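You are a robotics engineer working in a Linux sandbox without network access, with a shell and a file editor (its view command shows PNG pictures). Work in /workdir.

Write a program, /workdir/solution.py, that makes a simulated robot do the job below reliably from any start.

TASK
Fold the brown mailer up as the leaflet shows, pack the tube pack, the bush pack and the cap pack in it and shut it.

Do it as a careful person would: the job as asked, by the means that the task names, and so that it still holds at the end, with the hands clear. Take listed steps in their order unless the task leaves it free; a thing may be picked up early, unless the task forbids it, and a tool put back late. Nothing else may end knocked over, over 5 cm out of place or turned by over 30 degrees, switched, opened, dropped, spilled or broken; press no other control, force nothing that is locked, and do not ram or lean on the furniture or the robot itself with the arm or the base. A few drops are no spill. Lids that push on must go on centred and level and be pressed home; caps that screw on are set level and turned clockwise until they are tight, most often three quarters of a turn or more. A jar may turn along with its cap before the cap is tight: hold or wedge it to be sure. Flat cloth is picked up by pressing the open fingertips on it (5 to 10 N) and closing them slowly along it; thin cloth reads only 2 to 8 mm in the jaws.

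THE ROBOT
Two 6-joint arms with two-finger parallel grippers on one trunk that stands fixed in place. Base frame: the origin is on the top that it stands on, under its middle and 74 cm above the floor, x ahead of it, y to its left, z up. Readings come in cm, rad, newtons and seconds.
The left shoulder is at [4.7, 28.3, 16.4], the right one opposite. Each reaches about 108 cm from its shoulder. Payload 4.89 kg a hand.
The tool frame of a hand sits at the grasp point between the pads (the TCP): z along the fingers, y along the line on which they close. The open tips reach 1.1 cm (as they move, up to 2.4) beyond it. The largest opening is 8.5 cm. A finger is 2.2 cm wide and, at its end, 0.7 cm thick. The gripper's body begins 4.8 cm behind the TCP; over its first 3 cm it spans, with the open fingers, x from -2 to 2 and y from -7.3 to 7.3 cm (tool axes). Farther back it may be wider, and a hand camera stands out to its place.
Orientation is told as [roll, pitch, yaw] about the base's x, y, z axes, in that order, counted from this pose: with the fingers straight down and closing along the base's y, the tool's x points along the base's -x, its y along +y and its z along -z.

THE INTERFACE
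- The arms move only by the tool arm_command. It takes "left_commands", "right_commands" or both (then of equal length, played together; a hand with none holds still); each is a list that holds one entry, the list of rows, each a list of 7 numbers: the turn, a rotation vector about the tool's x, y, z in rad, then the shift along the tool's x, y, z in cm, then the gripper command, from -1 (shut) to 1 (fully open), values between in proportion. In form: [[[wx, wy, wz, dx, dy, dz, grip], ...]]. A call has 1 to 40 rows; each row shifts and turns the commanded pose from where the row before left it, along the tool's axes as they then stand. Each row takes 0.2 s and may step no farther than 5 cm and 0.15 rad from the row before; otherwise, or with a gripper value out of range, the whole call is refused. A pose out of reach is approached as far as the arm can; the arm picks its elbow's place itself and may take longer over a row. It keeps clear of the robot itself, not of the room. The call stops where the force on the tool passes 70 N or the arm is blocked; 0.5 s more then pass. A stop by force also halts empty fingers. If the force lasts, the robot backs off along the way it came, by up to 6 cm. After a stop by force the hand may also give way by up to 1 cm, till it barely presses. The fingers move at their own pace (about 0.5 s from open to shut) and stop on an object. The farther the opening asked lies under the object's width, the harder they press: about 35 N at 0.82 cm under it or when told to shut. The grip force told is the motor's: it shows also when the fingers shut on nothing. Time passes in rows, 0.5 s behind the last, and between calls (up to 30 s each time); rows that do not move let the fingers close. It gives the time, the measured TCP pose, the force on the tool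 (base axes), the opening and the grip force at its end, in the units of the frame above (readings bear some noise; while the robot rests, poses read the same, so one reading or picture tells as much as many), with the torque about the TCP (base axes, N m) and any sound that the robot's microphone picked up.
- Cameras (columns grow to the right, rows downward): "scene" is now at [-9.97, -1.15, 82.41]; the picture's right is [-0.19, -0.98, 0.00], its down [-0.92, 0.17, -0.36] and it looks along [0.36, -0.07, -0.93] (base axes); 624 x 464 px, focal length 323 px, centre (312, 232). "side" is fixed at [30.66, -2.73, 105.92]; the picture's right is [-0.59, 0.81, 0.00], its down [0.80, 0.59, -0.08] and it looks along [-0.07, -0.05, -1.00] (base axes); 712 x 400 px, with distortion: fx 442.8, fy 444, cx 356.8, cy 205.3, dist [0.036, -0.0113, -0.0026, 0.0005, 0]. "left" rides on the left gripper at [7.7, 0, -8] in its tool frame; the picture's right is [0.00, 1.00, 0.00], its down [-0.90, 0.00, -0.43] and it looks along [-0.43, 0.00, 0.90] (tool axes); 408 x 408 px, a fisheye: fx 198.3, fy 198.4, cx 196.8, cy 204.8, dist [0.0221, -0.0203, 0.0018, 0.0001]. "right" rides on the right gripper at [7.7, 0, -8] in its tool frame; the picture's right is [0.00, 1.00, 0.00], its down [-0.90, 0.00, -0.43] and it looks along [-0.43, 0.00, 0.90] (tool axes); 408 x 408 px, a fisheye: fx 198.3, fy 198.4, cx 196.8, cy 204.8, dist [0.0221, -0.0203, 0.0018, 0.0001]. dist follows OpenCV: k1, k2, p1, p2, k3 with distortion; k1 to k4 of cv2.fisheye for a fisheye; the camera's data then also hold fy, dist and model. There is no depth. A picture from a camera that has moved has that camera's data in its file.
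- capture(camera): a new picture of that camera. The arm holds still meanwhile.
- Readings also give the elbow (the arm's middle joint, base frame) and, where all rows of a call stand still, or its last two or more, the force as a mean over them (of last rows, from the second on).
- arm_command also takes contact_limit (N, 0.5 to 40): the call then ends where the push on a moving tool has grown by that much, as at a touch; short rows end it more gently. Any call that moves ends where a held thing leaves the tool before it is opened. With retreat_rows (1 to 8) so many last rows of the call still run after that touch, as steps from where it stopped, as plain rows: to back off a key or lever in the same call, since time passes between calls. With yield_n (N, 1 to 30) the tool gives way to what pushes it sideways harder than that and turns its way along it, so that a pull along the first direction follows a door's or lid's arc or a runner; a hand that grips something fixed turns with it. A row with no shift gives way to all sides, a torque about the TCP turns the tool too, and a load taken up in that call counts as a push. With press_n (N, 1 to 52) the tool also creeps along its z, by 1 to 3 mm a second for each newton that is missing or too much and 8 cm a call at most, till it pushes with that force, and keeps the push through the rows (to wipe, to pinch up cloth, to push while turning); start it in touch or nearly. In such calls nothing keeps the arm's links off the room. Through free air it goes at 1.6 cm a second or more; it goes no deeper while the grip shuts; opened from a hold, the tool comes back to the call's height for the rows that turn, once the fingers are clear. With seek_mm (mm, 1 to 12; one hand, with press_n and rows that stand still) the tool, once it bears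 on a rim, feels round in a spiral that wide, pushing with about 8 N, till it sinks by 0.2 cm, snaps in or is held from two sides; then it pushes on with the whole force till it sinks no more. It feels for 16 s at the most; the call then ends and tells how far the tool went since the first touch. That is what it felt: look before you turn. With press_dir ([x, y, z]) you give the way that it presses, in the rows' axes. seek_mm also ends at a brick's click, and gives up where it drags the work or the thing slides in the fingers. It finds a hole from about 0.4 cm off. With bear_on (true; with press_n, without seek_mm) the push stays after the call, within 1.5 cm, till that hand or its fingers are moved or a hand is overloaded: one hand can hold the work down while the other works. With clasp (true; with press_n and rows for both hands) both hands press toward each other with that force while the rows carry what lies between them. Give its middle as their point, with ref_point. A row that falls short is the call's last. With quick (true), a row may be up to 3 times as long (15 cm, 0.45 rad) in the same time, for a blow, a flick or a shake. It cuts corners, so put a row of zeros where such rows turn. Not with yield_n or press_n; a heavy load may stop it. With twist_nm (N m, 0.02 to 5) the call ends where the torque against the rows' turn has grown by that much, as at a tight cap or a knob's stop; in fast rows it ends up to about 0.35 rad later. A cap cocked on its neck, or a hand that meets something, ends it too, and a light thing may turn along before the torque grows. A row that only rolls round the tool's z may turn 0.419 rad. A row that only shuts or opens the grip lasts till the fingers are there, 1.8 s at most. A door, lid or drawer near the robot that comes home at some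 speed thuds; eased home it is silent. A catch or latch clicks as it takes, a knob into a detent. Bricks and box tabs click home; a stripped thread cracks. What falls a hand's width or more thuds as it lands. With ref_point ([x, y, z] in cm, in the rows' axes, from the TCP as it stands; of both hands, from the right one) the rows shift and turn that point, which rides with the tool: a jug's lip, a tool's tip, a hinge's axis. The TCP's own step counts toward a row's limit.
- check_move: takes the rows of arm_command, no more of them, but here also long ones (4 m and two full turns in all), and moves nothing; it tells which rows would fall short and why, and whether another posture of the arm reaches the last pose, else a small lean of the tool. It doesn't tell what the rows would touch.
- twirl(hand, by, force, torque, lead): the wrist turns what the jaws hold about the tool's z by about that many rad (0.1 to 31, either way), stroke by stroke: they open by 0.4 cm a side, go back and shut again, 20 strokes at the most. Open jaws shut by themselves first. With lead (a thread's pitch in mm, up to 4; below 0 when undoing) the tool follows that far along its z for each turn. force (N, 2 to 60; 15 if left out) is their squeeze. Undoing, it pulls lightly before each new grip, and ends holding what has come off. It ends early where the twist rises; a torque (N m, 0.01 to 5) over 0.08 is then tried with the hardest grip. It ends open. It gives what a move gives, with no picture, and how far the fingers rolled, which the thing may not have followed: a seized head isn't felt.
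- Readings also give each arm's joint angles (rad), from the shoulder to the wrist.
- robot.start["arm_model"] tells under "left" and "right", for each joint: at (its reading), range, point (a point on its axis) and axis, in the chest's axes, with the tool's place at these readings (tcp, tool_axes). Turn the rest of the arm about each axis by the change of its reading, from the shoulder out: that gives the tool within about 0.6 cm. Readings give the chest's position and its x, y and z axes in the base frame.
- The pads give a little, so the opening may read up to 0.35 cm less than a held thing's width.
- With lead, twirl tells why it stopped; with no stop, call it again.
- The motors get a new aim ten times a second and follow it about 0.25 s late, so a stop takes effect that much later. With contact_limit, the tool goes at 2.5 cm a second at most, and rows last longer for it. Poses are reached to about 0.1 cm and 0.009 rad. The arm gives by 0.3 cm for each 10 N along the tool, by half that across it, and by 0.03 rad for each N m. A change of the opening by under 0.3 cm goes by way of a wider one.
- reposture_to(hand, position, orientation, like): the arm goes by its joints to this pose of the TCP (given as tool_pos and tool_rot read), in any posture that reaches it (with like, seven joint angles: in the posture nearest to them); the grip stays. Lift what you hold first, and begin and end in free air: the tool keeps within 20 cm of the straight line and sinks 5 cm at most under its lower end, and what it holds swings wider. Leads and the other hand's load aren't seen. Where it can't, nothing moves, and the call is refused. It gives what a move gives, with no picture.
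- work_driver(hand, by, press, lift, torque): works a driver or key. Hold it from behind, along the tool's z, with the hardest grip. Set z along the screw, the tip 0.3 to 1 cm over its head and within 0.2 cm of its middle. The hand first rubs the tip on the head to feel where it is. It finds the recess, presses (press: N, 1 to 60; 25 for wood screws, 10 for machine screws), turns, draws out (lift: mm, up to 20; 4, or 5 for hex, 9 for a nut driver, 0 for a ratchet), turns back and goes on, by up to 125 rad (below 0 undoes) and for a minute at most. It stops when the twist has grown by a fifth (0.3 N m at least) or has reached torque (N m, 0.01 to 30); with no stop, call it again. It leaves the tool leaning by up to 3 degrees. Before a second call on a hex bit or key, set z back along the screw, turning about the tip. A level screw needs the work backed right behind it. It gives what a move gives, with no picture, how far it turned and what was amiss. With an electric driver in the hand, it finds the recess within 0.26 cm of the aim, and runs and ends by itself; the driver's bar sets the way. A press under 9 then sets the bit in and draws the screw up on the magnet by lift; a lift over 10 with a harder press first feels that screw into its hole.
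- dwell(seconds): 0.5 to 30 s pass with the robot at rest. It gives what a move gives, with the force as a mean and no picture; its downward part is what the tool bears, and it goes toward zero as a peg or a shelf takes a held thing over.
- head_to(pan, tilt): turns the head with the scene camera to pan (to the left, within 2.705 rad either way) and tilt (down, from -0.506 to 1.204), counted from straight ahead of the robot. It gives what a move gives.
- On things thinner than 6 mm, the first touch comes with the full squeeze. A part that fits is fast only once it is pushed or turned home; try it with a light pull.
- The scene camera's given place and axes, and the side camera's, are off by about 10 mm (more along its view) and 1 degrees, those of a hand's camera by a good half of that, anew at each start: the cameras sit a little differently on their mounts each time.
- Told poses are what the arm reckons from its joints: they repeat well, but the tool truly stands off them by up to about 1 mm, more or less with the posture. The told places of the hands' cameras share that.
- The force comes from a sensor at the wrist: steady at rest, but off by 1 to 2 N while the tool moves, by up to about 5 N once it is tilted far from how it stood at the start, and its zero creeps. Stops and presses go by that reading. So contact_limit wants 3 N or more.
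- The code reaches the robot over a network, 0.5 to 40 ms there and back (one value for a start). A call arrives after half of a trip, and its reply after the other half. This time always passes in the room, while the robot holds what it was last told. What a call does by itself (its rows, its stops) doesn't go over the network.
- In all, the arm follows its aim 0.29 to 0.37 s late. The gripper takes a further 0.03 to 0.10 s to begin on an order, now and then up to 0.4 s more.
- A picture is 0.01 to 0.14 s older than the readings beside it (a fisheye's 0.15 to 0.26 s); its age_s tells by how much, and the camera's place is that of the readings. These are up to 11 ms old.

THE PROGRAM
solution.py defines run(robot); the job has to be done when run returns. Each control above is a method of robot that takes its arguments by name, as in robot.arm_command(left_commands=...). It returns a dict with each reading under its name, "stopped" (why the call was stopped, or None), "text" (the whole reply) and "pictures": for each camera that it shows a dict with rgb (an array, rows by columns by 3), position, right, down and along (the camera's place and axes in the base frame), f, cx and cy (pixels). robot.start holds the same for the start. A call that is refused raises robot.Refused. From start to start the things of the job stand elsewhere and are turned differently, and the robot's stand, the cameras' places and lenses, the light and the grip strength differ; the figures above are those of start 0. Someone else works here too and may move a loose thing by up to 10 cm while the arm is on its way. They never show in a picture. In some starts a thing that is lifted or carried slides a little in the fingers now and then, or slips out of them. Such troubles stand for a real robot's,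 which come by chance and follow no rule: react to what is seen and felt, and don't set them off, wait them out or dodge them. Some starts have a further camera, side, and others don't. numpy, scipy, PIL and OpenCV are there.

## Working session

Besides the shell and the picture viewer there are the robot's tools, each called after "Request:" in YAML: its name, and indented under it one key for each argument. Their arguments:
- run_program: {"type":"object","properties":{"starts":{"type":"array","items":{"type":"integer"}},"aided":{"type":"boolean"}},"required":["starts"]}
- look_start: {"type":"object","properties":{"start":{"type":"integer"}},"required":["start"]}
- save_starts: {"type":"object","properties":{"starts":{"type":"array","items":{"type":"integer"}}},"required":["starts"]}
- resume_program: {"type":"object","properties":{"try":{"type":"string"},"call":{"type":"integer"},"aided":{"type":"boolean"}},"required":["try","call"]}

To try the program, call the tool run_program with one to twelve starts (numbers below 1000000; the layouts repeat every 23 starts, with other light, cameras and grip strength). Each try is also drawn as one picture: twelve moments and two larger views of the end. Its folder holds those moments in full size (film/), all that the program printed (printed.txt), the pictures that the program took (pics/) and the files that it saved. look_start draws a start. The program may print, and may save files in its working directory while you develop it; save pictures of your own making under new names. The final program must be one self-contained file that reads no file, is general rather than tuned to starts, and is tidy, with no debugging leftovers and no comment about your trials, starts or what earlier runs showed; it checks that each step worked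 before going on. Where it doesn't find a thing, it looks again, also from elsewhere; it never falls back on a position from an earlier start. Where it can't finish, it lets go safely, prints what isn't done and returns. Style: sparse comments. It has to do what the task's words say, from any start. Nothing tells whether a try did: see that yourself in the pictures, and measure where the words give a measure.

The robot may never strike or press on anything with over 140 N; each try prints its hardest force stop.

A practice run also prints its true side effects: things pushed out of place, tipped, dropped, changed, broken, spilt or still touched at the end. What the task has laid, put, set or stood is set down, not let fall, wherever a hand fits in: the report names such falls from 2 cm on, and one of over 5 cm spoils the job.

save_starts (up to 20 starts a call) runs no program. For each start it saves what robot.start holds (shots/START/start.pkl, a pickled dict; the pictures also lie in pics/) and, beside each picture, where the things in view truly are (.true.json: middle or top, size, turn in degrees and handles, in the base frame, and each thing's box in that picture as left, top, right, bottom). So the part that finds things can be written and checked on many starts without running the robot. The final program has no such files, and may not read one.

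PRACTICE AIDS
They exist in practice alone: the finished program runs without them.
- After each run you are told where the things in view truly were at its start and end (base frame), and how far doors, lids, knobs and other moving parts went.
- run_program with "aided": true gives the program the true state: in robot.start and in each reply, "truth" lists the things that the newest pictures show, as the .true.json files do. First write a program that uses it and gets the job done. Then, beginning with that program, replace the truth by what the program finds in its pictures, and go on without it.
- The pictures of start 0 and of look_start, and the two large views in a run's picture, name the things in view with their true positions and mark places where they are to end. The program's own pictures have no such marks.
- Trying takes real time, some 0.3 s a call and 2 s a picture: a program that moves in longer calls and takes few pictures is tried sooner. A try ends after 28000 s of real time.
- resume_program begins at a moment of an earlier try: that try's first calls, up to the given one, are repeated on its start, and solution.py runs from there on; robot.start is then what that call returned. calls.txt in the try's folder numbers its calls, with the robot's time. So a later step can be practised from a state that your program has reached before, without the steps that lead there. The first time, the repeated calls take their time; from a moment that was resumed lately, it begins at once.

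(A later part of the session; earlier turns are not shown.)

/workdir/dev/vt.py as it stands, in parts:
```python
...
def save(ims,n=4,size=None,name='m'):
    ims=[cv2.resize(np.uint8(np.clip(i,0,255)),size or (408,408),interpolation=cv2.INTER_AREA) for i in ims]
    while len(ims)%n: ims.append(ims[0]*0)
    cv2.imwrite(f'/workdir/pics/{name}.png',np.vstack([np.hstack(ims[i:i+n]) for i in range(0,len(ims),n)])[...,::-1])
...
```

View /workdir/pics/m1053.png

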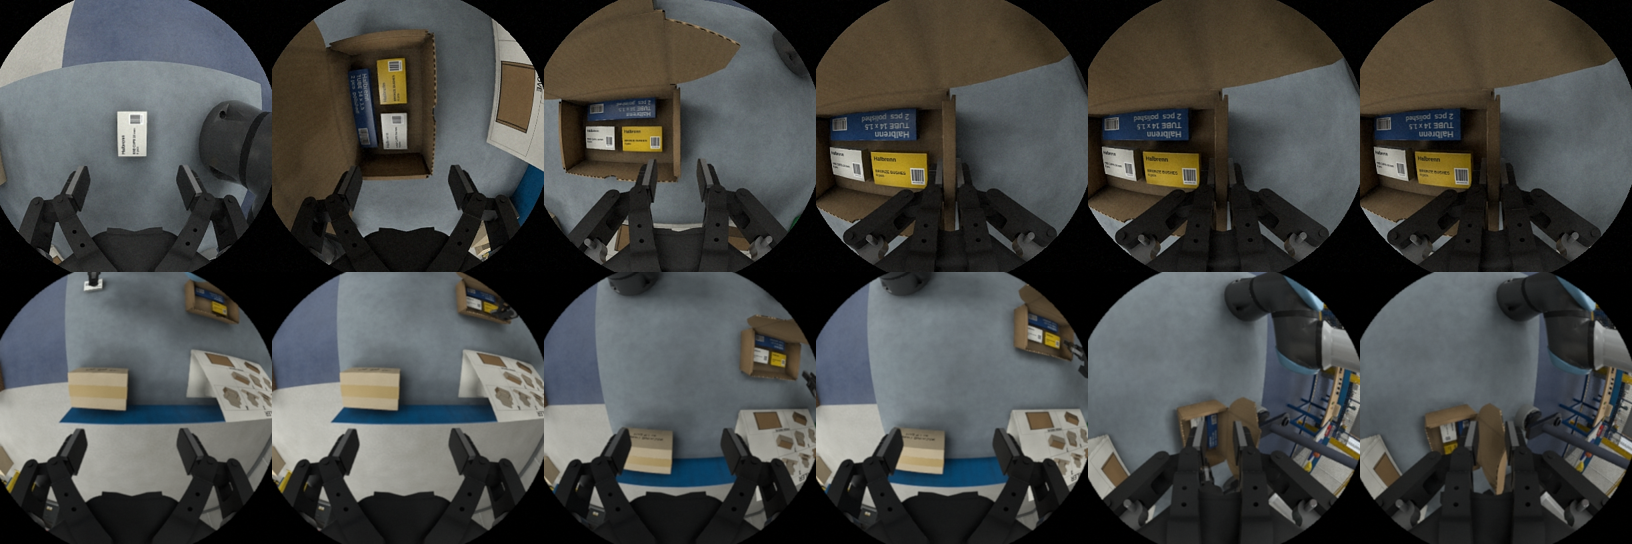

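```bash
cd /workdir; cat > dev/ends.py <<'E'
import sys,glob
from PIL import Image, ImageDraw
ds=sorted(glob.glob('runs/%s_*'%sys.argv[1]))
W=Image.new('RGB',(4*400,3*300))
for i,d in enumerate(ds):
    im=Image.open(sorted(glob.glob(d+'/pics/*_right.png'))[-1]).convert('RGB')
    sc=Image.open(sorted(glob.glob(d+'/pics/*_scene.png'))[-1]).convert('RGB')
    w,h=sc.size
    c=sc.crop((w//2-90,h//2-45,w//2+90,h//2+90)).resize((200,150),Image.LANCZOS)
    lf=Image.open(sorted(glob.glob(d+'/pics/*_left.png'))[-1]).convert('RGB')
    x,y=i%4*400,i//4*300
    W.paste(im.resize((200,200)),(x,y)); W.paste(lf.resize((200,200)),(x+200,y)); W.paste(c.resize((133,100)),(x+130,y+200))
    ImageDraw.Draw(W).text((x+4,y+204),d[-4:],fill='yellow')
W.save('pics/ends.png')
E
python3 dev/ends.py 090; cat src/core.py src/see.py src/view.py
```

```text
"""Fold a FEFCO 0427 mailer, pack three small packs in it and shut it. Lengths in cm, angles in degrees."""
import re
from collections import namedtuple
from itertools import product

import cv2
import numpy as np
from scipy.spatial import cKDTree
from scipy.spatial.transform import Rotation as Rot


class Stuck(Exception):
    """A step could not be done."""


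def A(*v):
    return np.array(v, float)


def unit(v):
    return np.asarray(v, float) / np.linalg.norm(v)


def cs(deg):
    return np.cos(np.radians(deg)), np.sin(np.radians(deg))


def rot(axis, deg):
    x, y, z = unit(axis)
    K = np.array([[0, -z, y], [z, 0, -x], [-y, x, 0]])
    c, s = cs(deg)
    return np.eye(3) + s * K + (1 - c) * K @ K


def wrap(deg, period=360):
    return (deg + period / 2) % period - period / 2


X, UP = A(1, 0, 0), A(0, 0, 1)
DOWN = np.diag([-1.0, 1.0, -1.0])
SIDE = {'left': 1, 'right': -1}


def other(h):
    return 'left' if h == 'right' else 'right'


def jaws(cm):
    return float(np.clip(cm / 4.25 - 1, -1, 1))


def tip_len(grip):
    return float(np.interp(grip, [-1, -0.5, 0, 0.5, 1], [2.4, 2.33, 2.1, 1.7, 1.1]))


def by_tips(p, R, gap):
    """A pose is (TCP, axes, grip); this one is given by its fingertips."""
    return p - R[:, 2] * tip_len(jaws(gap)), R, jaws(gap)


def shifted(pose, d):
    return pose[0] + d, pose[1], pose[2]


# ---------------------------------------------------------------- arms

LIMITS = np.array([[-2.967, 2.967], [-1.658, 1.955], [0.3, 2.862], [-1.152, 4.765], [-2.967, 2.967], [-3.054, 3.054]])
POST = [(A(0, 0, 0), A(0, 0, 5), 4.5), (A(-7, 0, 10), A(5, 0, 10), 3), (A(-1, 0, 10), A(-14, 0, 75), 2.5)]
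FEET = [(A(6, y, 0), A(6, y, 8), 8.2) for y in (-42, 42)]
BEHIND = [(A(x, -55, 26.5), A(x, 55, 26.5), -1) for x in (-20, -28)]


def posture(h, p, R):
    """Joint angles (elbow up) and link capsules for a tool pose, or None."""
    mirror = A(1, -SIDE[h], 1)
    z, x = R[:, 2] * mirror, R[:, 0] * mirror
    w, base = p * mirror - 24.22 * z, A(6, -42, 16.4)
    d = w - base
    r2 = d[0] ** 2 + d[1] ** 2 - 13.4 ** 2
    if r2 < 1:
        return None
    q1 = np.arctan2(d[1], d[0]) - np.arctan2(13.4, np.sqrt(r2))
    f, n = A(np.cos(q1), np.sin(q1), 0), A(-np.sin(q1), np.cos(q1), 0)
    q5 = np.arccos(np.clip(z @ n, -1, 1))
    k = np.cross(z, n) / max(np.sin(q5), 1e-6)
    c = w - 10 * k
    a, b = (c - base) @ f, c[2] - base[2]
    cq = (a * a + b * b - 42.5 ** 2 - 39.2 ** 2) / (2 * 42.5 * 39.2)
    if abs(cq) > 1:
        return None
    q3 = np.arccos(cq)
    q2 = np.arctan2(a, b) - np.arctan2(39.2 * np.sin(q3), 42.5 + 39.2 * cq)
    q4 = (q2 + q3 + np.arctan2(k[2], k @ f) - 1.8 + np.pi) % (2 * np.pi) + 1.8 - np.pi
    q6 = np.arctan2(np.cross(-k, x) @ z, -k @ x)
    e = base + 42.5 * (np.sin(q2) * f + np.cos(q2) * UP)
    links = [(base - 10 * UP, base + 2 * UP, 6), (base + 3.8 * n, base + 15.8 * n, 6), (base + 13.8 * n, e + 13.8 * n, 5),
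             (e + 2.7 * n, e + 14.7 * n, 5.5), (e + 0.7 * n, c - 12.7 * n, 3.8), (c - 14.7 * n, c - 0.7 * n, 4),
             (c - k, c + 11 * k, 4), (w - 2 * z, w + 12 * z, 4)]
    return A(q1, q2, q3, q4, q5, q6), [(u * mirror, v * mirror, r) for u, v, r in links]


def hand_capsules(p, R, grip):
    g = (grip + 1) * 2.125
    parts = [((0, -1.5, -12), (0, -1.5, -8), 3), ((0, 1.5, -12), (0, 1.5, -8), 3), ((7.7, 0, -10), (4, 0, -13), 2.2)]
    for s in (-1, 1):
        parts += [((0, s * 4.3, -8), (0, s * (g + 1.8), -3), 1.8),
                  ((0, s * (g + 0.3), -2), (0, s * (g + 0.3), 1.2 - 0.3 * g), 1.1)]
    return [(p + R @ A(*a), p + R @ A(*b), r) for a, b, r in parts]


def capsules(h, pose):
    arm = posture(h, *pose[:2])
    return (arm[1] if arm else []) + hand_capsules(*pose)


def keep_off(h, pose):
    """An arm's capsules, grown by the room that the robot keeps between its arms."""
    return [(a, b, r + 2.7) for a, b, r in capsules(h, pose)]


def gaps(U, V):
    """Clearances between two lists of capsules."""
    a, b, r = (np.array(x)[:, None] for x in zip(*U))
    c, d, q = (np.array(x)[None] for x in zip(*V))
    u, v, w = b - a, d - c, a - c
    uu, vv, uv = (u * u).sum(-1) + 1e-9, (v * v).sum(-1) + 1e-9, (u * v).sum(-1)
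    uw, vw = (u * w).sum(-1), (v * w).sum(-1)
    s = np.clip((uv * vw - vv * uw) / (uu * vv - uv * uv + 1e-9), 0, 1)
    t = np.clip((uv * s + vw) / vv, 0, 1)
    s = np.clip((uv * t - uw) / uu, 0, 1)
    return np.linalg.norm(w + s[..., None] * u - t[..., None] * v, axis=-1) - r - q


def beyond(x, y, z):
    """Distance to the space at the far side of the table in which a leaflet may lean."""
    return max(0.89 * (46 - 0.27 * min(max(abs(y) - 8, 0), 20) - x) + 0.46 * z, z - 26.5)


def margin(h, pose, around=()):
    """Room left (cm) to the joint limits, the robot, the table, a leaflet before or behind, and further capsules."""
    arm = posture(h, *pose[:2])
    if arm is None:
        return -50.0
    q, c = arm[0], arm[1] + hand_capsules(*pose)
    own = gaps(c[5:], c[:5])
    far = min(beyond(*p) - r for a, b, r in c[4:] for p in (a, b))
    fingers = [(p, p, 3) for p in pose[0] + A((0, -5.3, -1.2), (0, 5.3, -1.2)) @ pose[1].T] + c[12::2]
    return min(20 * np.minimum(q - LIMITS[:, 0], LIMITS[:, 1] - q).min() - 0.6, 20 * (min(q[4], np.pi - q[4]) - 0.3),
               own[:3, :3].min() - 4.3, own[3:, :3].min() - 3.7, own[3:, 4].min() - 3, max(far, 0.15 * far),
               gaps(c, POST + BEHIND + list(around)).min() - 1, gaps(fingers, FEET).min(),
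               min(min(a[2], b[2]) - r for a, b, r in c[4:11]) - 0.5)


class Leg:
    """Straight piece of a tool path; it rolls the way round that keeps the last joint in its range."""

    def __init__(self, h, a, b):
        self.a, self.b = a, b
        Q = a[1].T @ b[1]
        n = np.cross(UP, Q[:, 2])
        self.swing = n / (np.linalg.norm(n) + 1e-12) * np.arccos(np.clip(Q[2, 2], -1, 1))
        Q = Rot.from_rotvec(-self.swing).as_matrix() @ Q
        self.roll = np.arctan2(Q[1, 0], Q[0, 0])
        if abs(self.roll) > 0.3:
            arms = [posture(h, *self.at(f)[:2]) for f in np.linspace(0, 1, 7)]
            if all(arms) and np.abs(np.diff([q[5] for q, _ in arms])).max() > 3:
                self.roll -= np.copysign(2 * np.pi, self.roll)

    def at(self, f):
        R = Rot.from_rotvec(self.swing * f) * Rot.from_rotvec(UP * self.roll * f)
        return self.a[0] + (self.b[0] - self.a[0]) * f, self.a[1] @ R.as_matrix(), float(self.b[2])

    def rows(self, step, turn):
        need = max(np.linalg.norm(self.b[0] - self.a[0]) / step, np.hypot(np.linalg.norm(self.swing), self.roll) / turn)
        return max(1, int(np.ceil(need - 1e-6)))


def path_margin(h, way, around=(), enough=-49):
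    least, rolls = 50, []
    for a, b in zip(way, way[1:]):
        leg = Leg(h, a, b)
        for f in np.linspace(0, 1, leg.rows(4, 0.35) + 1)[1:]:
            pose = leg.at(f)
            least = min(least, margin(h, pose, around))
            if least < enough:
                return least
            rolls.append(posture(h, *pose[:2])[0][5])
            if np.ptp(rolls[-2:]) > 3:
                return -50
    return least


def commands(path):
    """The first 40 rows along each hand's poses."""
    def row(a, b):
        return [*map(float, Rot.from_matrix(a[1].T @ b[1]).as_rotvec()), *map(float, a[1].T @ (b[0] - a[0])), b[2]]

    return {h + '_commands': [list(map(row, P, P[1:41]))] for h, P in path.items()}


class Bot:
    """Moves the hands along lists of poses and keeps track of what they were told."""

    def __init__(self, robot):
        self.robot, self.last, self.heard = robot, robot.start, ''
        self.cmd = {h: self.pose(h) for h in SIDE}

    def pose(self, h):
        R = Rot.from_euler('xyz', self.last[h + '_tool_rot']).as_matrix() @ DOWN
        return A(*self.last[h + '_tool_pos']), R, jaws(self.opening(h))

    def opening(self, h):
        return self.last[h + '_opening']

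    def force(self, h):
        return A(*self.last[h + '_ft_force'])

    def wait(self, seconds):
        self.last = self.robot.dwell(seconds=seconds)
        self.heard += ''.join(re.findall(r'heard:.*', self.last['text']))

    def over(self, h, pose, z):
        """Way to a pose that crosses over at height z or above."""
        now = self.cmd[h]
        return [shifted(now, UP * max(0, z - now[0][2])), shifted(pose, UP * max(0, z - pose[0][2])), pose]

    def go(self, h, way, **kw):
        self.move({h: way}, **kw)

    def trace(self, ways, step, turn):
        path = {h: [self.cmd[h]] for h in ways}
        for i in range(max(map(len, ways.values()))):
            legs = {h: Leg(h, path[h][-1], way[min(i, len(way) - 1)]) for h, way in ways.items()}
            n = max(leg.rows(step, turn) for leg in legs.values())
            for h, leg in legs.items():
                path[h] += [leg.at(j / n) for j in range(1, n + 1)]
        return path

    def reaches(self, h, way):
        return 'fall short' not in self.robot.check_move(**commands(self.trace({h: way}, 15, 0.7)))['text']

    def move(self, ways, step=5.0, turn=0.145, **kw):
        path = self.trace(ways, step, turn)
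        poses = zip(*(path.get(h, [self.cmd[h]] * len(next(iter(path.values())))) for h in SIDE))
        apart = [gaps(*map(capsules, SIDE, pair)).min() for pair in poses]
        if min(apart) < min(0, apart[0] - 0.3):
            raise Stuck('the arms would meet')
        self.play(path, **kw)
        for h in SIDE:
            p, R, _ = self.pose(h)
            off, load = np.linalg.norm(p - self.cmd[h][0]), max(0, np.linalg.norm(self.force(h)) - 2.5)
            if off > min(2.2, 0.22 + load / 8) or not load and Rot.from_matrix(R.T @ self.cmd[h][1]).magnitude() > 0.02:
                self.cmd[h] = p, R, self.cmd[h][2]
            if off > 2.2 and h in ways:
                raise Stuck('the %s hand fell short of its aim' % h)

    def play(self, path, **kw):
        while (n := min(40, len(next(iter(path.values()))) - 1)) > 0:
            self.last = self.robot.arm_command(**commands(path), **kw)
            self.heard += ''.join(re.findall(r'heard:.*', self.last['text']))
            why = self.last['stopped']
            if not why:
                self.cmd.update({h: P[n] for h, P in path.items()})
                path = {h: P[n:] for h, P in path.items()}
                continue
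            n = min(n, int((re.findall(r'row (\d+)', why) or [n])[0]))
            overload = 'passed its limit' in why
            for h in SIDE if overload else path:
                self.cmd[h] = *self.pose(h)[:2], (path[h][n] if h in path else self.cmd[h])[2]
            if 'held thing' not in why:
                if overload or 'contact_limit' not in kw:
                    raise Stuck('a hand was blocked')
                return
            path = {h: [Leg(h, self.cmd[h], P[n]).at(f / 4) for f in range(4)] + P[n:] for h, P in path.items()}


# ---------------------------------------------------------------- shapes

def blank():
    """Panels as name: (parent, point on the crease, direction away from it, outline).

    The origin is the middle of the base, u runs along the front wall and v towards the lid."""
    def both(half):
        return half + [(-u, v) for u, v in half[::-1]]

    ear = [(10, 6.25), (14.9, 6.25), (15.3, 6.7), (15.3, 10.7), (13, 12), (10, 12.2)]
    panels = {
        'base': (None, (0, 0), (0, 1), both([(10.33, -5.9), (10.33, 5.9)])),
        'front': ('base', (0, -5.9), (0, -1), both([(0.1, -11.2), (0.85, -11.55), (1.2, -12.4), (10, -12.4), (10, -5.9)])),
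        'back': ('base', (0, 5.9), (0, 1), both([(10, 5.9), (10, 12.43)])),
        'lid': ('back', (0, 12.43), (0, 1), both([(9.2, 12.43), (9.2, 23.9)])),
        'tuck': ('lid', (0, 23.9), (0, 1), both([(8.6, 23.9), (8.6, 27.5), (8, 29.1), (6.4, 29.75)]))}
    inner = [(17.51, 5.55), (23.7, 5.25), (23.7, 4.1), (23.95, 4.1), (23.95, 2.2), (23.7, 2.2)]
    sides = {
        'front ear': ('front', 10, [(u, -v) for u, v in ear[::-1]]),
        'back ear': ('back', 10, ear),
        'outer': ('base', 10.33, [(10.33, -6), (16.83, -6), (16.83, 6), (10.33, 6)]),
        'top': ('outer', 16.83, [(16.83, -6), (17.51, -5.55), (17.51, 5.55), (16.83, 6)]),
        'inner': ('top', 17.51, [(u, -v) for u, v in inner] + inner[::-1]),
        'wing': ('lid', 9.2, [(9.2, 12.85), (11, 13.4), (12.3, 14.5), (13.5, 16), (14.5, 17.5), (14.5, 21.4), (9.2, 23.2)])}
    for m, (name, (parent, hinge, outline)) in product((1, -1), sides.items()):
        parent = parent if parent in panels else (parent, m)
        panels[name, m] = parent, (m * hinge, 0), (m, 0), [(m * u, v) for u, v in outline][::m]
    return panels


class Shape:
    """Hinged flat panels. A state holds x, y, z, yaw and the angles of the creases."""

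    def __init__(self, panels, thick, step):
        self.panels, self.thick = panels, thick
        rim, normal, along, fill, owner = [], [], [], [], []
        for i, (_, _, _, outline) in enumerate(panels.values()):
            P = np.array(outline, float)
            for a, b in zip(P, np.roll(P, -1, 0)):
                t, n = unit(b - a), max(1, round(np.linalg.norm(b - a) / step))
                for f in (0, *((np.arange(n) + 0.5) / n)):
                    rim.append((*(a + f * (b - a)), 0))
                    along.append((*t, 0))
                    normal.append((t[1], -t[0], 0) if f else (0, 0, 0))
                    owner.append(i)
            fill += [(*(P.mean(0) + f * (p - P.mean(0))), 0, i) for p in P for f in (0.45, 0.85)]
        self.rim, self.normal, self.along, self.owner, self.fill = map(np.array, (rim, normal, along, owner, fill))

    def frames(self, state):
        F = {None: (rot(UP, state['yaw']), A(state['x'], state['y'], state.get('z', 0) + self.thick / 2))}
        for name, (parent, at, out, _) in self.panels.items():
            R, t = F[parent]
            Q, at = rot((out[1], -out[0], 0), state.get(name, 0)), A(*at, 0)
            F[name] = R @ Q, t + R @ (at - Q @ at)
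        return [np.array(x[1:]) for x in zip(*F.values())]

    def place(self, state, points, owner):
        R, t = self.frames(state)
        return np.einsum('nij,...nj->...ni', R[owner], points) + t[owner]

    def faces(self):
        return np.array([self.rim + s * self.thick / 2 * UP for s in (-1, 1)])

    def mask(self, view, state):
        q = np.round(view.project(self.place(state, self.faces(), self.owner)).clip(-2000, 2000) * 8).astype(np.int32)
        mask = np.zeros(view.rgb.shape[:2], np.uint8)
        for i in range(len(self.panels)):
            low, high = np.ascontiguousarray(q[:, self.owner == i])
            for polygon in (low, high, cv2.convexHull(np.vstack([low, high])) if len(self.panels) == 1 else high):
                cv2.fillPoly(mask, [polygon], 1, shift=3)
        return mask


def box(length, width, height):
    outline = [(a * length / 2, b * width / 2) for a, b in ((1, -1), (1, 1), (-1, 1), (-1, -1))]
    return Shape({'body': (None, (0, 0), (0, 1), outline)}, height, 0.4)


def finished(m):
    """The creases that are locked once side m is rolled over."""
    return {'front': 85, 'back': 85, **{(name, m): 90 for name in ('outer', 'top', 'inner', 'front ear', 'back ear')}}


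MAILER = Shape(blank(), 0.3, 0.8)
PACKS = {'tube': (13.5, 3.4, 1.7), 'bush': (7.0, 4.2, 1.7), 'cap': (6.6, 4.2, 1.7)}


# ---------------------------------------------------------------- pictures

def sample(image, q):
    flat = q.reshape(-1, 2).astype(np.float32)
    flat = np.pad(flat, ((0, -len(flat) % 256), (0, 0))).reshape(-1, 256, 2)
    got = cv2.remap(image, flat, None, cv2.INTER_LINEAR, borderMode=cv2.BORDER_CONSTANT)
    return got.reshape(-1, *image.shape[2:])[:q.size // 2].reshape(*q.shape[:-1], *image.shape[2:])


def warmth(rgb):
    return (rgb[..., 0] - rgb[..., 2]) / (rgb.sum(-1) + 0.03)


class View:
    """A picture with its camera; mount is that camera's offset (cm, degrees) from where it is said to be."""

    def __init__(self, name, picture, mount, robot_parts):
        self.name, self.mount = name, mount
        self.rgb = cv2.GaussianBlur(picture['rgb'].astype(np.float32), (0, 0), 0.7)
        self.eye, self.axes = A(*picture['position']), np.array([picture[k] for k in ('right', 'down', 'along')])
        self.f, self.centre = A(picture['f'], picture.get('fy', picture['f'])), A(picture['cx'], picture['cy']) - 0.5
        self.fisheye, self.dist = picture.get('model') == 'fisheye', np.resize([*picture.get('dist', ()), 0, 0, 0, 0, 0], 5)
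        rows, cols = self.rgb.shape[:2]
        q = (np.stack(np.meshgrid(np.arange(0, cols, 4), np.arange(0, rows, 4)), -1) + 1.5 - self.centre) / self.f
        r = np.linalg.norm(q, axis=-1, keepdims=True) + 1e-9
        angle = r if self.fisheye else np.arctan(r)
        rays = np.concatenate([q / r * np.sin(angle), np.cos(angle)], -1).reshape(-1, 3) @ self.axes
        ends = self.eye + rays * (self.eye[2] / np.maximum(-rays[:, 2:], self.eye[2] / 200))
        parts = [c for c, gap in zip(robot_parts, gaps([(self.eye, self.eye, 0)], robot_parts)[0]) if gap > 1]
        clear = gaps([(self.eye, end, 0) for end in ends], parts).min(1) > 0.4
        whole = lambda cells: cv2.resize(cells.reshape(q.shape[:2]).astype(np.float32), (cols, rows)) > 0.9
        self.clear = whole(clear & (r.ravel() < 1.03))
        self.table = self.clear & whole((np.abs(ends[:, 0] - 18) < 15) & (np.abs(ends[:, 1]) < 48) & (ends[:, 2] < 0.1))

    def project(self, P, mount=None):
        m = self.mount if mount is None else mount
        x, y, z = np.moveaxis(((P - self.eye) @ self.axes.T - m[:3]) @ Rot.from_rotvec(np.radians(m[3:])).as_matrix(), -1, 0)
        k = self.dist
        if self.fisheye:
            r = np.hypot(x, y) + 1e-9
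            a = np.minimum(np.arctan2(r, z), 1.7)
            s = a * np.polyval([*k[3::-1], 1], a * a) / r
            x, y = x * s, y * s
        else:
            x, y = (np.clip(t / np.maximum(z, 0.1), -2, 2) for t in (x, y))
            r2 = np.minimum(x * x + y * y, 1.6)
            s = np.polyval([k[4], k[1], k[0], 1], r2)
            x, y = (x * s + 2 * k[2] * x * y + k[3] * (r2 + 2 * x * x), y * s + k[2] * (r2 + 2 * y * y) + 2 * k[3] * x * y)
        return np.stack([x, y], -1) * self.f + self.centre

    def grey(self, first=None):
        """Colour of the bare table: at first the coolest that there is much of, later that one in this picture's light."""
        seen = self.rgb[self.table]
        if first is None:
            seen = seen[seen.sum(1) > 0.5 * np.median(seen.sum(1))]
            return np.median(seen[warmth(seen) < np.percentile(warmth(seen), 12) + 0.06], 0)
        light = seen[np.abs(warmth(seen) - warmth(first)) < 0.06].sum(1) / first.sum()
        light = light[light > 0.45]
        return first * (np.clip(np.median(light), 0.75, 1.3) if len(light) > 500 else 1)

    def classify(self, grey):
        """Mark where the picture tells anything, how much it looks like card, and each pack's contrast and hue."""
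        ramp = lambda x, a, b: np.clip((x - a) / (b - a), 0, 1).astype(np.float32)
        grow = lambda mask, n: cv2.dilate(mask.astype(np.uint8), np.ones((n, n), np.uint8)) > 0
        rgb = self.rgb / grey.astype(np.float32)
        light, warm = rgb.mean(-1) + 0.01, warmth(rgb)
        self.known = (self.clear & ~grow((light < 0.4) & (np.abs(warm + 0.03) < 0.13) | (light < 0.1), 3)).astype(np.float32)
        blue, yellow, glow = -warm * light, (rgb[..., 1] - rgb[..., 2]) / 3, np.log(light.clip(0.5))
        self.card = ramp(warm, 0, 0.18) * ~grow(yellow > 0.22 * light, 5)
        self.goods = grow(np.maximum(blue, yellow) > 0.22 * light, 15 if self.fisheye else 5)
        plain = ramp(np.abs(warm - 0.04), 0.1, 0.06)
        self.tones = {'tube': (2.5 * ramp(blue, 0, 0.16), 2 * ramp(blue, 0.04, 0.1)),
                      'bush': (2 * ramp(yellow, 0, 0.3) + glow, 2.5 * ramp(yellow, 0.14, 0.21)),
                      'cap': (3.3 * glow - 2 * ramp(np.abs(warm), 0.08, 0.25), 3 * plain - 1.8)}
        self.shaded = {**self.tones, 'tube': (2.5 * ramp(-warm, -0.03, 0.17), 2 * ramp(-warm, 0.03, 0.1))}
        white, self.glaring = ramp(rgb.min(-1), 1.35, 1.75), dict(self.tones)
        for name in ('tube', 'bush'):
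            tone, hue = self.tones[name]
            self.glaring[name] = np.maximum(tone, 2.5 * white), hue + 0.8 * white

    def edges(self, state, reach):
        """Points of the mailer's silhouette, their normals in the picture and where the edge is seen along those."""
        shape, faces = MAILER, MAILER.faces()
        P = shape.place(state, faces, shape.owner)
        q = self.project(P)
        n = (self.project(shape.place(state, faces[0] + 0.1 * shape.along, shape.owner)) - q[0]) @ [[0, 1], [-1, 0]]
        n /= np.linalg.norm(n, axis=1, keepdims=True) + 1e-9
        scale = np.linalg.norm(P[0] - self.eye, axis=1) / self.f[0]
        mask, found = shape.mask(self, state).astype(np.float32), []
        for out in (n, -n):
            face = (q * out).sum(-1).argmax(0)
            p = q[face, np.arange(len(n))]
            free = sample(mask, p + 2 * out) + sample(mask, p + 3.5 * out) < 0.2
            i = np.flatnonzero(free & shape.normal.any(1) & (sample(self.known, p) > 0.5) & (scale > 0.035))
            if not len(i):
                continue
            step = np.clip(reach / scale[i] / 16, 0.35, 2.5)[:, None]
            s = np.arange(-22, 23) * step
            line = p[i, None] + s[..., None] * out[i, None]
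            ink, known = sample(self.card, line), sample(self.known, line) > 0.9
            a, b, k = ink[:, 6:-6], ink[:, 7:-5], known[:, 1:-11] & known[:, 6:-6] & known[:, 12:]
            falls = (a >= 0.5) & (b < 0.5) & (ink[:, 1:-11] > 0.6) & (ink[:, 12:] < 0.4) & k
            where = s[:, 6:-6] + step * (a - 0.5) / np.maximum(a - b, 1e-6)
            where = where[np.arange(len(i)), np.where(falls, np.abs(where), 1e3).argmin(1)]
            i, where = i[falls.any(1)], where[falls.any(1)]
            found.append((i, face[i], out[i], (p[i] * out[i]).sum(1) + where, scale[i]))
        return [np.concatenate(x) for x in zip(*found)]


def fit(views, state, spread, reaches, mounts=None):
    """Move the free entries of a state (and the mounts) until the mailer's silhouette lies on the edges seen."""
    keys, mounts, faces = list(spread), mounts or {}, MAILER.faces()
    x = A(*(state.get(k, 0) for k in keys), *(m for mount in mounts.values() for m in mount))
    prior = np.r_[x[:len(keys)], np.zeros(6 * len(mounts))]
    sigma = A(*spread.values(), *(0.8 if camera == 'scene' else 0.45 for camera in mounts for _ in range(6)))
    unpack = lambda x: ({**state, **dict(zip(keys, x))}, dict(zip(mounts, x[len(keys):].reshape(-1, 6))))
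    for reach in reaches:
        seen = [(v, e) for v in views if (e := v.edges(unpack(x)[0], reach)) and len(e[0])]
        if not seen:
            return state

        def misses(x):
            now, mount = unpack(x)
            P = MAILER.place(now, faces, MAILER.owner)
            return np.concatenate([((v.project(P[face, i], mount.get(v.name)) * n).sum(1) - at) * scale
                                   for v, (i, face, n, at, scale) in seen])

        noise = np.concatenate([0.08 + 0.7 * e[4] for _, e in seen])
        r = misses(x)
        J = np.array([(misses(x + 0.01 * e) - r) / 0.01 for e in np.eye(len(x))]).T
        d = np.zeros(len(x))
        for _ in range(6):
            w = 0.25 / noise ** 2 / (1 + ((r + J @ d) / np.maximum(noise, reach / 3)) ** 2) ** 2
            H = J.T @ (w[:, None] * J) + np.diag(sigma ** -2)
            d = -np.linalg.solve(H, J.T @ (w * r) + (x - prior) / sigma ** 2)
        x = x + d
        for camera, mount in unpack(x)[1].items():
            mounts[camera][:] = mount
    return unpack(x)[0]


def grid(x, y, dx, dy, step):
    xs, ys = (middle + np.arange(-half, half + 0.01, step) for middle, half in ((x, dx), (y, dy)))
    return np.stack(np.meshgrid(xs, ys, 0), -1).reshape(-1, 3)


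def search(rate, cells, yaws):
    """The best rating over places and turns, and where it is."""
    scores = np.array([rate(cells, rot(UP, yaw)) for yaw in yaws])
    turn, i = np.unravel_index(scores.argmax(), scores.shape)
    return scores.max(), dict(x=cells[i, 0], y=cells[i, 1], yaw=yaws[turn])


def overlap(views, state):
    """Area (cm2) of the mailer's silhouettes that looks like card, less the area that does not; and the area seen."""
    total = np.zeros(2)
    for v in views:
        mask = MAILER.mask(v, state) > 0
        pixel = (np.clip(np.linalg.norm(v.eye - (state['x'], state['y'], 3)), 20, 70) / v.f[0]) ** 2
        known = v.known[mask] * ~v.goods[mask]
        total += pixel * A(((2 * v.card[mask] - 1) * known).sum(), known.sum())
    return total


def track_mailer(views, state, unsure=(), mounts=None):
    """How well the mailer is seen, and its state refined from the expected one; the unsure creases may be at any angle."""
    pose, results = dict(x=3, y=3, yaw=8), []
    body = MAILER.place({**state, 'x': 0, 'y': 0, 'yaw': 0}, MAILER.fill[::2, :3], MAILER.fill[::2, 3].astype(int))
    locked = [k for m in (1, -1) if state.get(('top', m), 0) > 80 for k in finished(m)]
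    aloft = ('lid', ('wing', 1), ('wing', -1)) if state.get('back', 0) > 45 and state.get('lid', 0) < 45 else ()
    guesses = [(grid(24, 0, 22, 26, 1.7), np.arange(-180, 180, 7.5), ())]
    if 'x' in state:
        near = grid(state['x'], state['y'], 12, 12, 1.2), state['yaw'] + np.arange(-30, 31, 6), ()
        guesses[:0] = [(None, None, ())] + [(None, None, aloft)] * bool(aloft) + [near]

    def rate(cells, R):
        return sum(sample((2 * v.card - 1) * v.known, v.project(cells[:, None] + body @ R.T)) for v in views[:3]).sum(1)

    for cells, yaws, bent in guesses:
        now = {**state, **({} if cells is None else search(rate, cells, yaws)[1])}
        for key in (*unsure, *bent):
            now[key] = max(np.arange(0, 111, 7.5),
                           key=lambda a: overlap(views, {**now, key: a})[0] - 0.08 * abs(a - state.get(key, 0)))
        loose = [k for k in list(MAILER.panels)[1:] if (now.get(k) or 'ear' in k[0] or k in aloft) and k not in locked]
        now = fit(views, now, {**pose, **dict.fromkeys(loose, 1.5)}, (2.5, 1.5), mounts)
        now = fit(views, now, {**pose, **dict.fromkeys(loose, 6)}, (1.2, 0.8, 0.5, 0.4), mounts)
        good, seen = overlap(views, now)
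        results.append((good / (seen + 20) - 0.02 * len(results), now))
        if results[-1][0] > 0.8:
            break
    return max(results, key=lambda r: r[0])


def rate_pack(name, views, light, x, y, z, dx, dy, step):
    """Rates places of a pack by its hue and by the contrast along each side of its top, in a map made of all views."""
    length, width, height = PACKS[name]
    corner, pixel = A(x - dx - 9, y - dy - 9), step / 2
    xy = corner + pixel * np.stack(np.meshgrid(np.arange((2 * dx + 18) / pixel), np.arange((2 * dy + 18) / pixel)), -1)
    total, weight = 0, 1e-3
    for v in views:
        layers = np.dstack([*getattr(v, light)[name], v.clear])
        top, foot = (sample(layers, v.project(np.insert(xy, 2, level, -1))) for level in (z + height, z))
        w = (top[..., 2] > 0.99) * (30 / np.hypot(np.linalg.norm(xy - v.eye[:2], axis=-1), v.eye[2])) ** 2
        beside = np.where(foot[..., 2] > 0.99, np.minimum(top[..., 0], foot[..., 0]), top[..., 0])
        total, weight = total + w[..., None] * np.dstack([top[..., 0], beside, top[..., 1:]]), weight + w[..., None]
    tone, beside, hue, seen = cv2.split(cv2.GaussianBlur(np.float32(total / weight), (0, 0), 0.7))
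    to_foot = np.float32(np.hypot(xy[..., 0] - 6, np.abs(xy[..., 1]) - 42))
    along = np.linspace(-0.8, 0.8, 5 if step > 0.3 else 12)
    sides = np.array([[(a, b) if i else (b, a) for a in along] for i in (0, 1) for b in (-1, 1)])
    inset = np.where(np.abs(sides) == 1, sides, 0) * (0.15 + 0.6 * step)
    sides = sides * (length / 2, width / 2)

    def rate(cells, R):
        read = lambda image, P: sample(image, (cells[:, None, None, :2] + P @ R[:2, :2].T - corner) / pixel)
        contrast = np.tanh(read(tone, sides - inset) - read(beside, sides + inset))
        contrast *= 0.3 + 0.7 * read(seen, sides + inset)
        foot = read(to_foot, sides - inset)  # The rim of an arm's foot may hide a corner.
        contrast = np.where(foot > 7.6, contrast, 0.7).mean(-1) * (foot.min(-1) > 4.8)
        return (contrast.mean(-1) + contrast.min(-1)) / 2 * read(hue, 0.8 * sides).mean((1, 2)).clip(0, 1)
    return rate


def find_pack(name, views, near=None, dx=28, dy=68, slack=0):
    """Pose of a pack lying on the table or in the mailer, or None. Close to where it is expected, glare may pass for it."""
    x, y, z = (near['x'], near['y'], near['z']) if near else (18, 0, 0)
    light = 'shaded' if z else 'glaring' if dx < 5 else 'tones'
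    rate = rate_pack(name, views, light, x, y, z, dx, dy, 0.7)
    match, pack = search(rate, grid(x, y, dx, dy, 0.7), np.arange(0, 180, 7.5))
    if match < (0.35 if z else (0.73 if name == 'cap' else 0.48) - slack):
        return None
    x, y, yaw = pack.values()
    yaws = yaw + np.arange(-12, 13, 1.5)
    return {**search(rate_pack(name, views, light, x, y, z, 1, 1, 0.15), grid(x, y, 1.2, 1.2, 0.15), yaws)[1], 'z': z}


class Eyes:
    def __init__(self, robot, bot):
        self.robot, self.bot = robot, bot
        self.mounts = {camera: np.zeros(6) for camera in ('scene', 'left', 'right')}
        self.greys = {}

    def views(self):
        self.bot.wait(0.5)
        parts = POST + [c for h in SIDE for c in capsules(h, self.bot.pose(h))]
        views = [View(c, self.robot.capture(camera=c)['pictures'][c], mount, parts) for c, mount in self.mounts.items()]
        for v in views:
            if v.name not in self.greys:
                self.greys[v.name] = v.grey()
            v.classify(v.grey(self.greys[v.name]))
        return views
```

View /workdir/pics/ends.png

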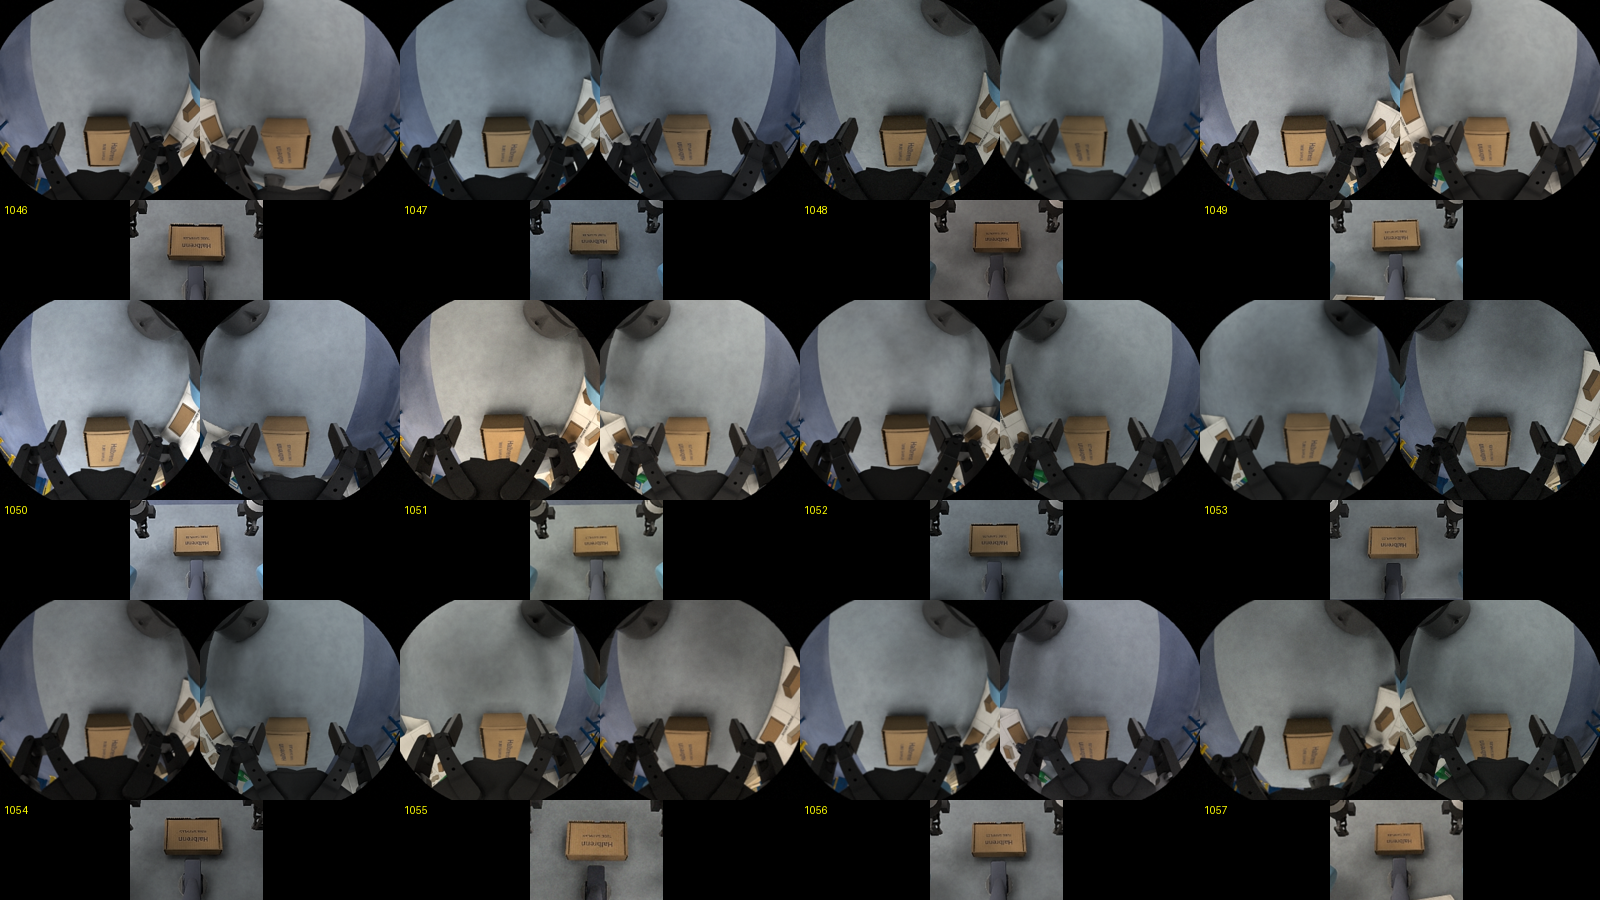

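```bash
cd /workdir; python3 - <<'E'
import ast,re,builtins,collections
src=open('solution.py').read(); T=ast.parse(src)
words=collections.Counter(re.findall(r'[A-Za-z_]\w*',src))
for n in ast.walk(T):
    if isinstance(n,(ast.FunctionDef,ast.ClassDef)) and words[n.name]<2: print('unused def',n.name)
for n in T.body:
    if isinstance(n,ast.Assign):
        for t in ast.walk(n.targets[0]):
            if isinstance(t,ast.Name) and words[t.id]<2: print('unused global',t.id)
for f in ast.walk(T):
    if isinstance(f,ast.FunctionDef):
        st={x.id for x in ast.walk(f) if isinstance(x,ast.Name) and isinstance(x.ctx,ast.Store)}|{a.arg for a in f.args.args}
        ld={x.id for x in ast.walk(f) if isinstance(x,ast.Name) and isinstance(x.ctx,ast.Load)}
        u=st-ld-{'_','self'}
        if u: print(f.name,u)
print(re.findall(r'.*(?:open\(|pickle|truth|print\().*',src))
E
cmp solution.py runs/090_start1053/solution.py && echo same
```

```text
["        print('Not done: %s (%s), nor the steps after it.' % (job.todo, trouble))", "            print('The hands could not be taken fully clear.')"]
same
```

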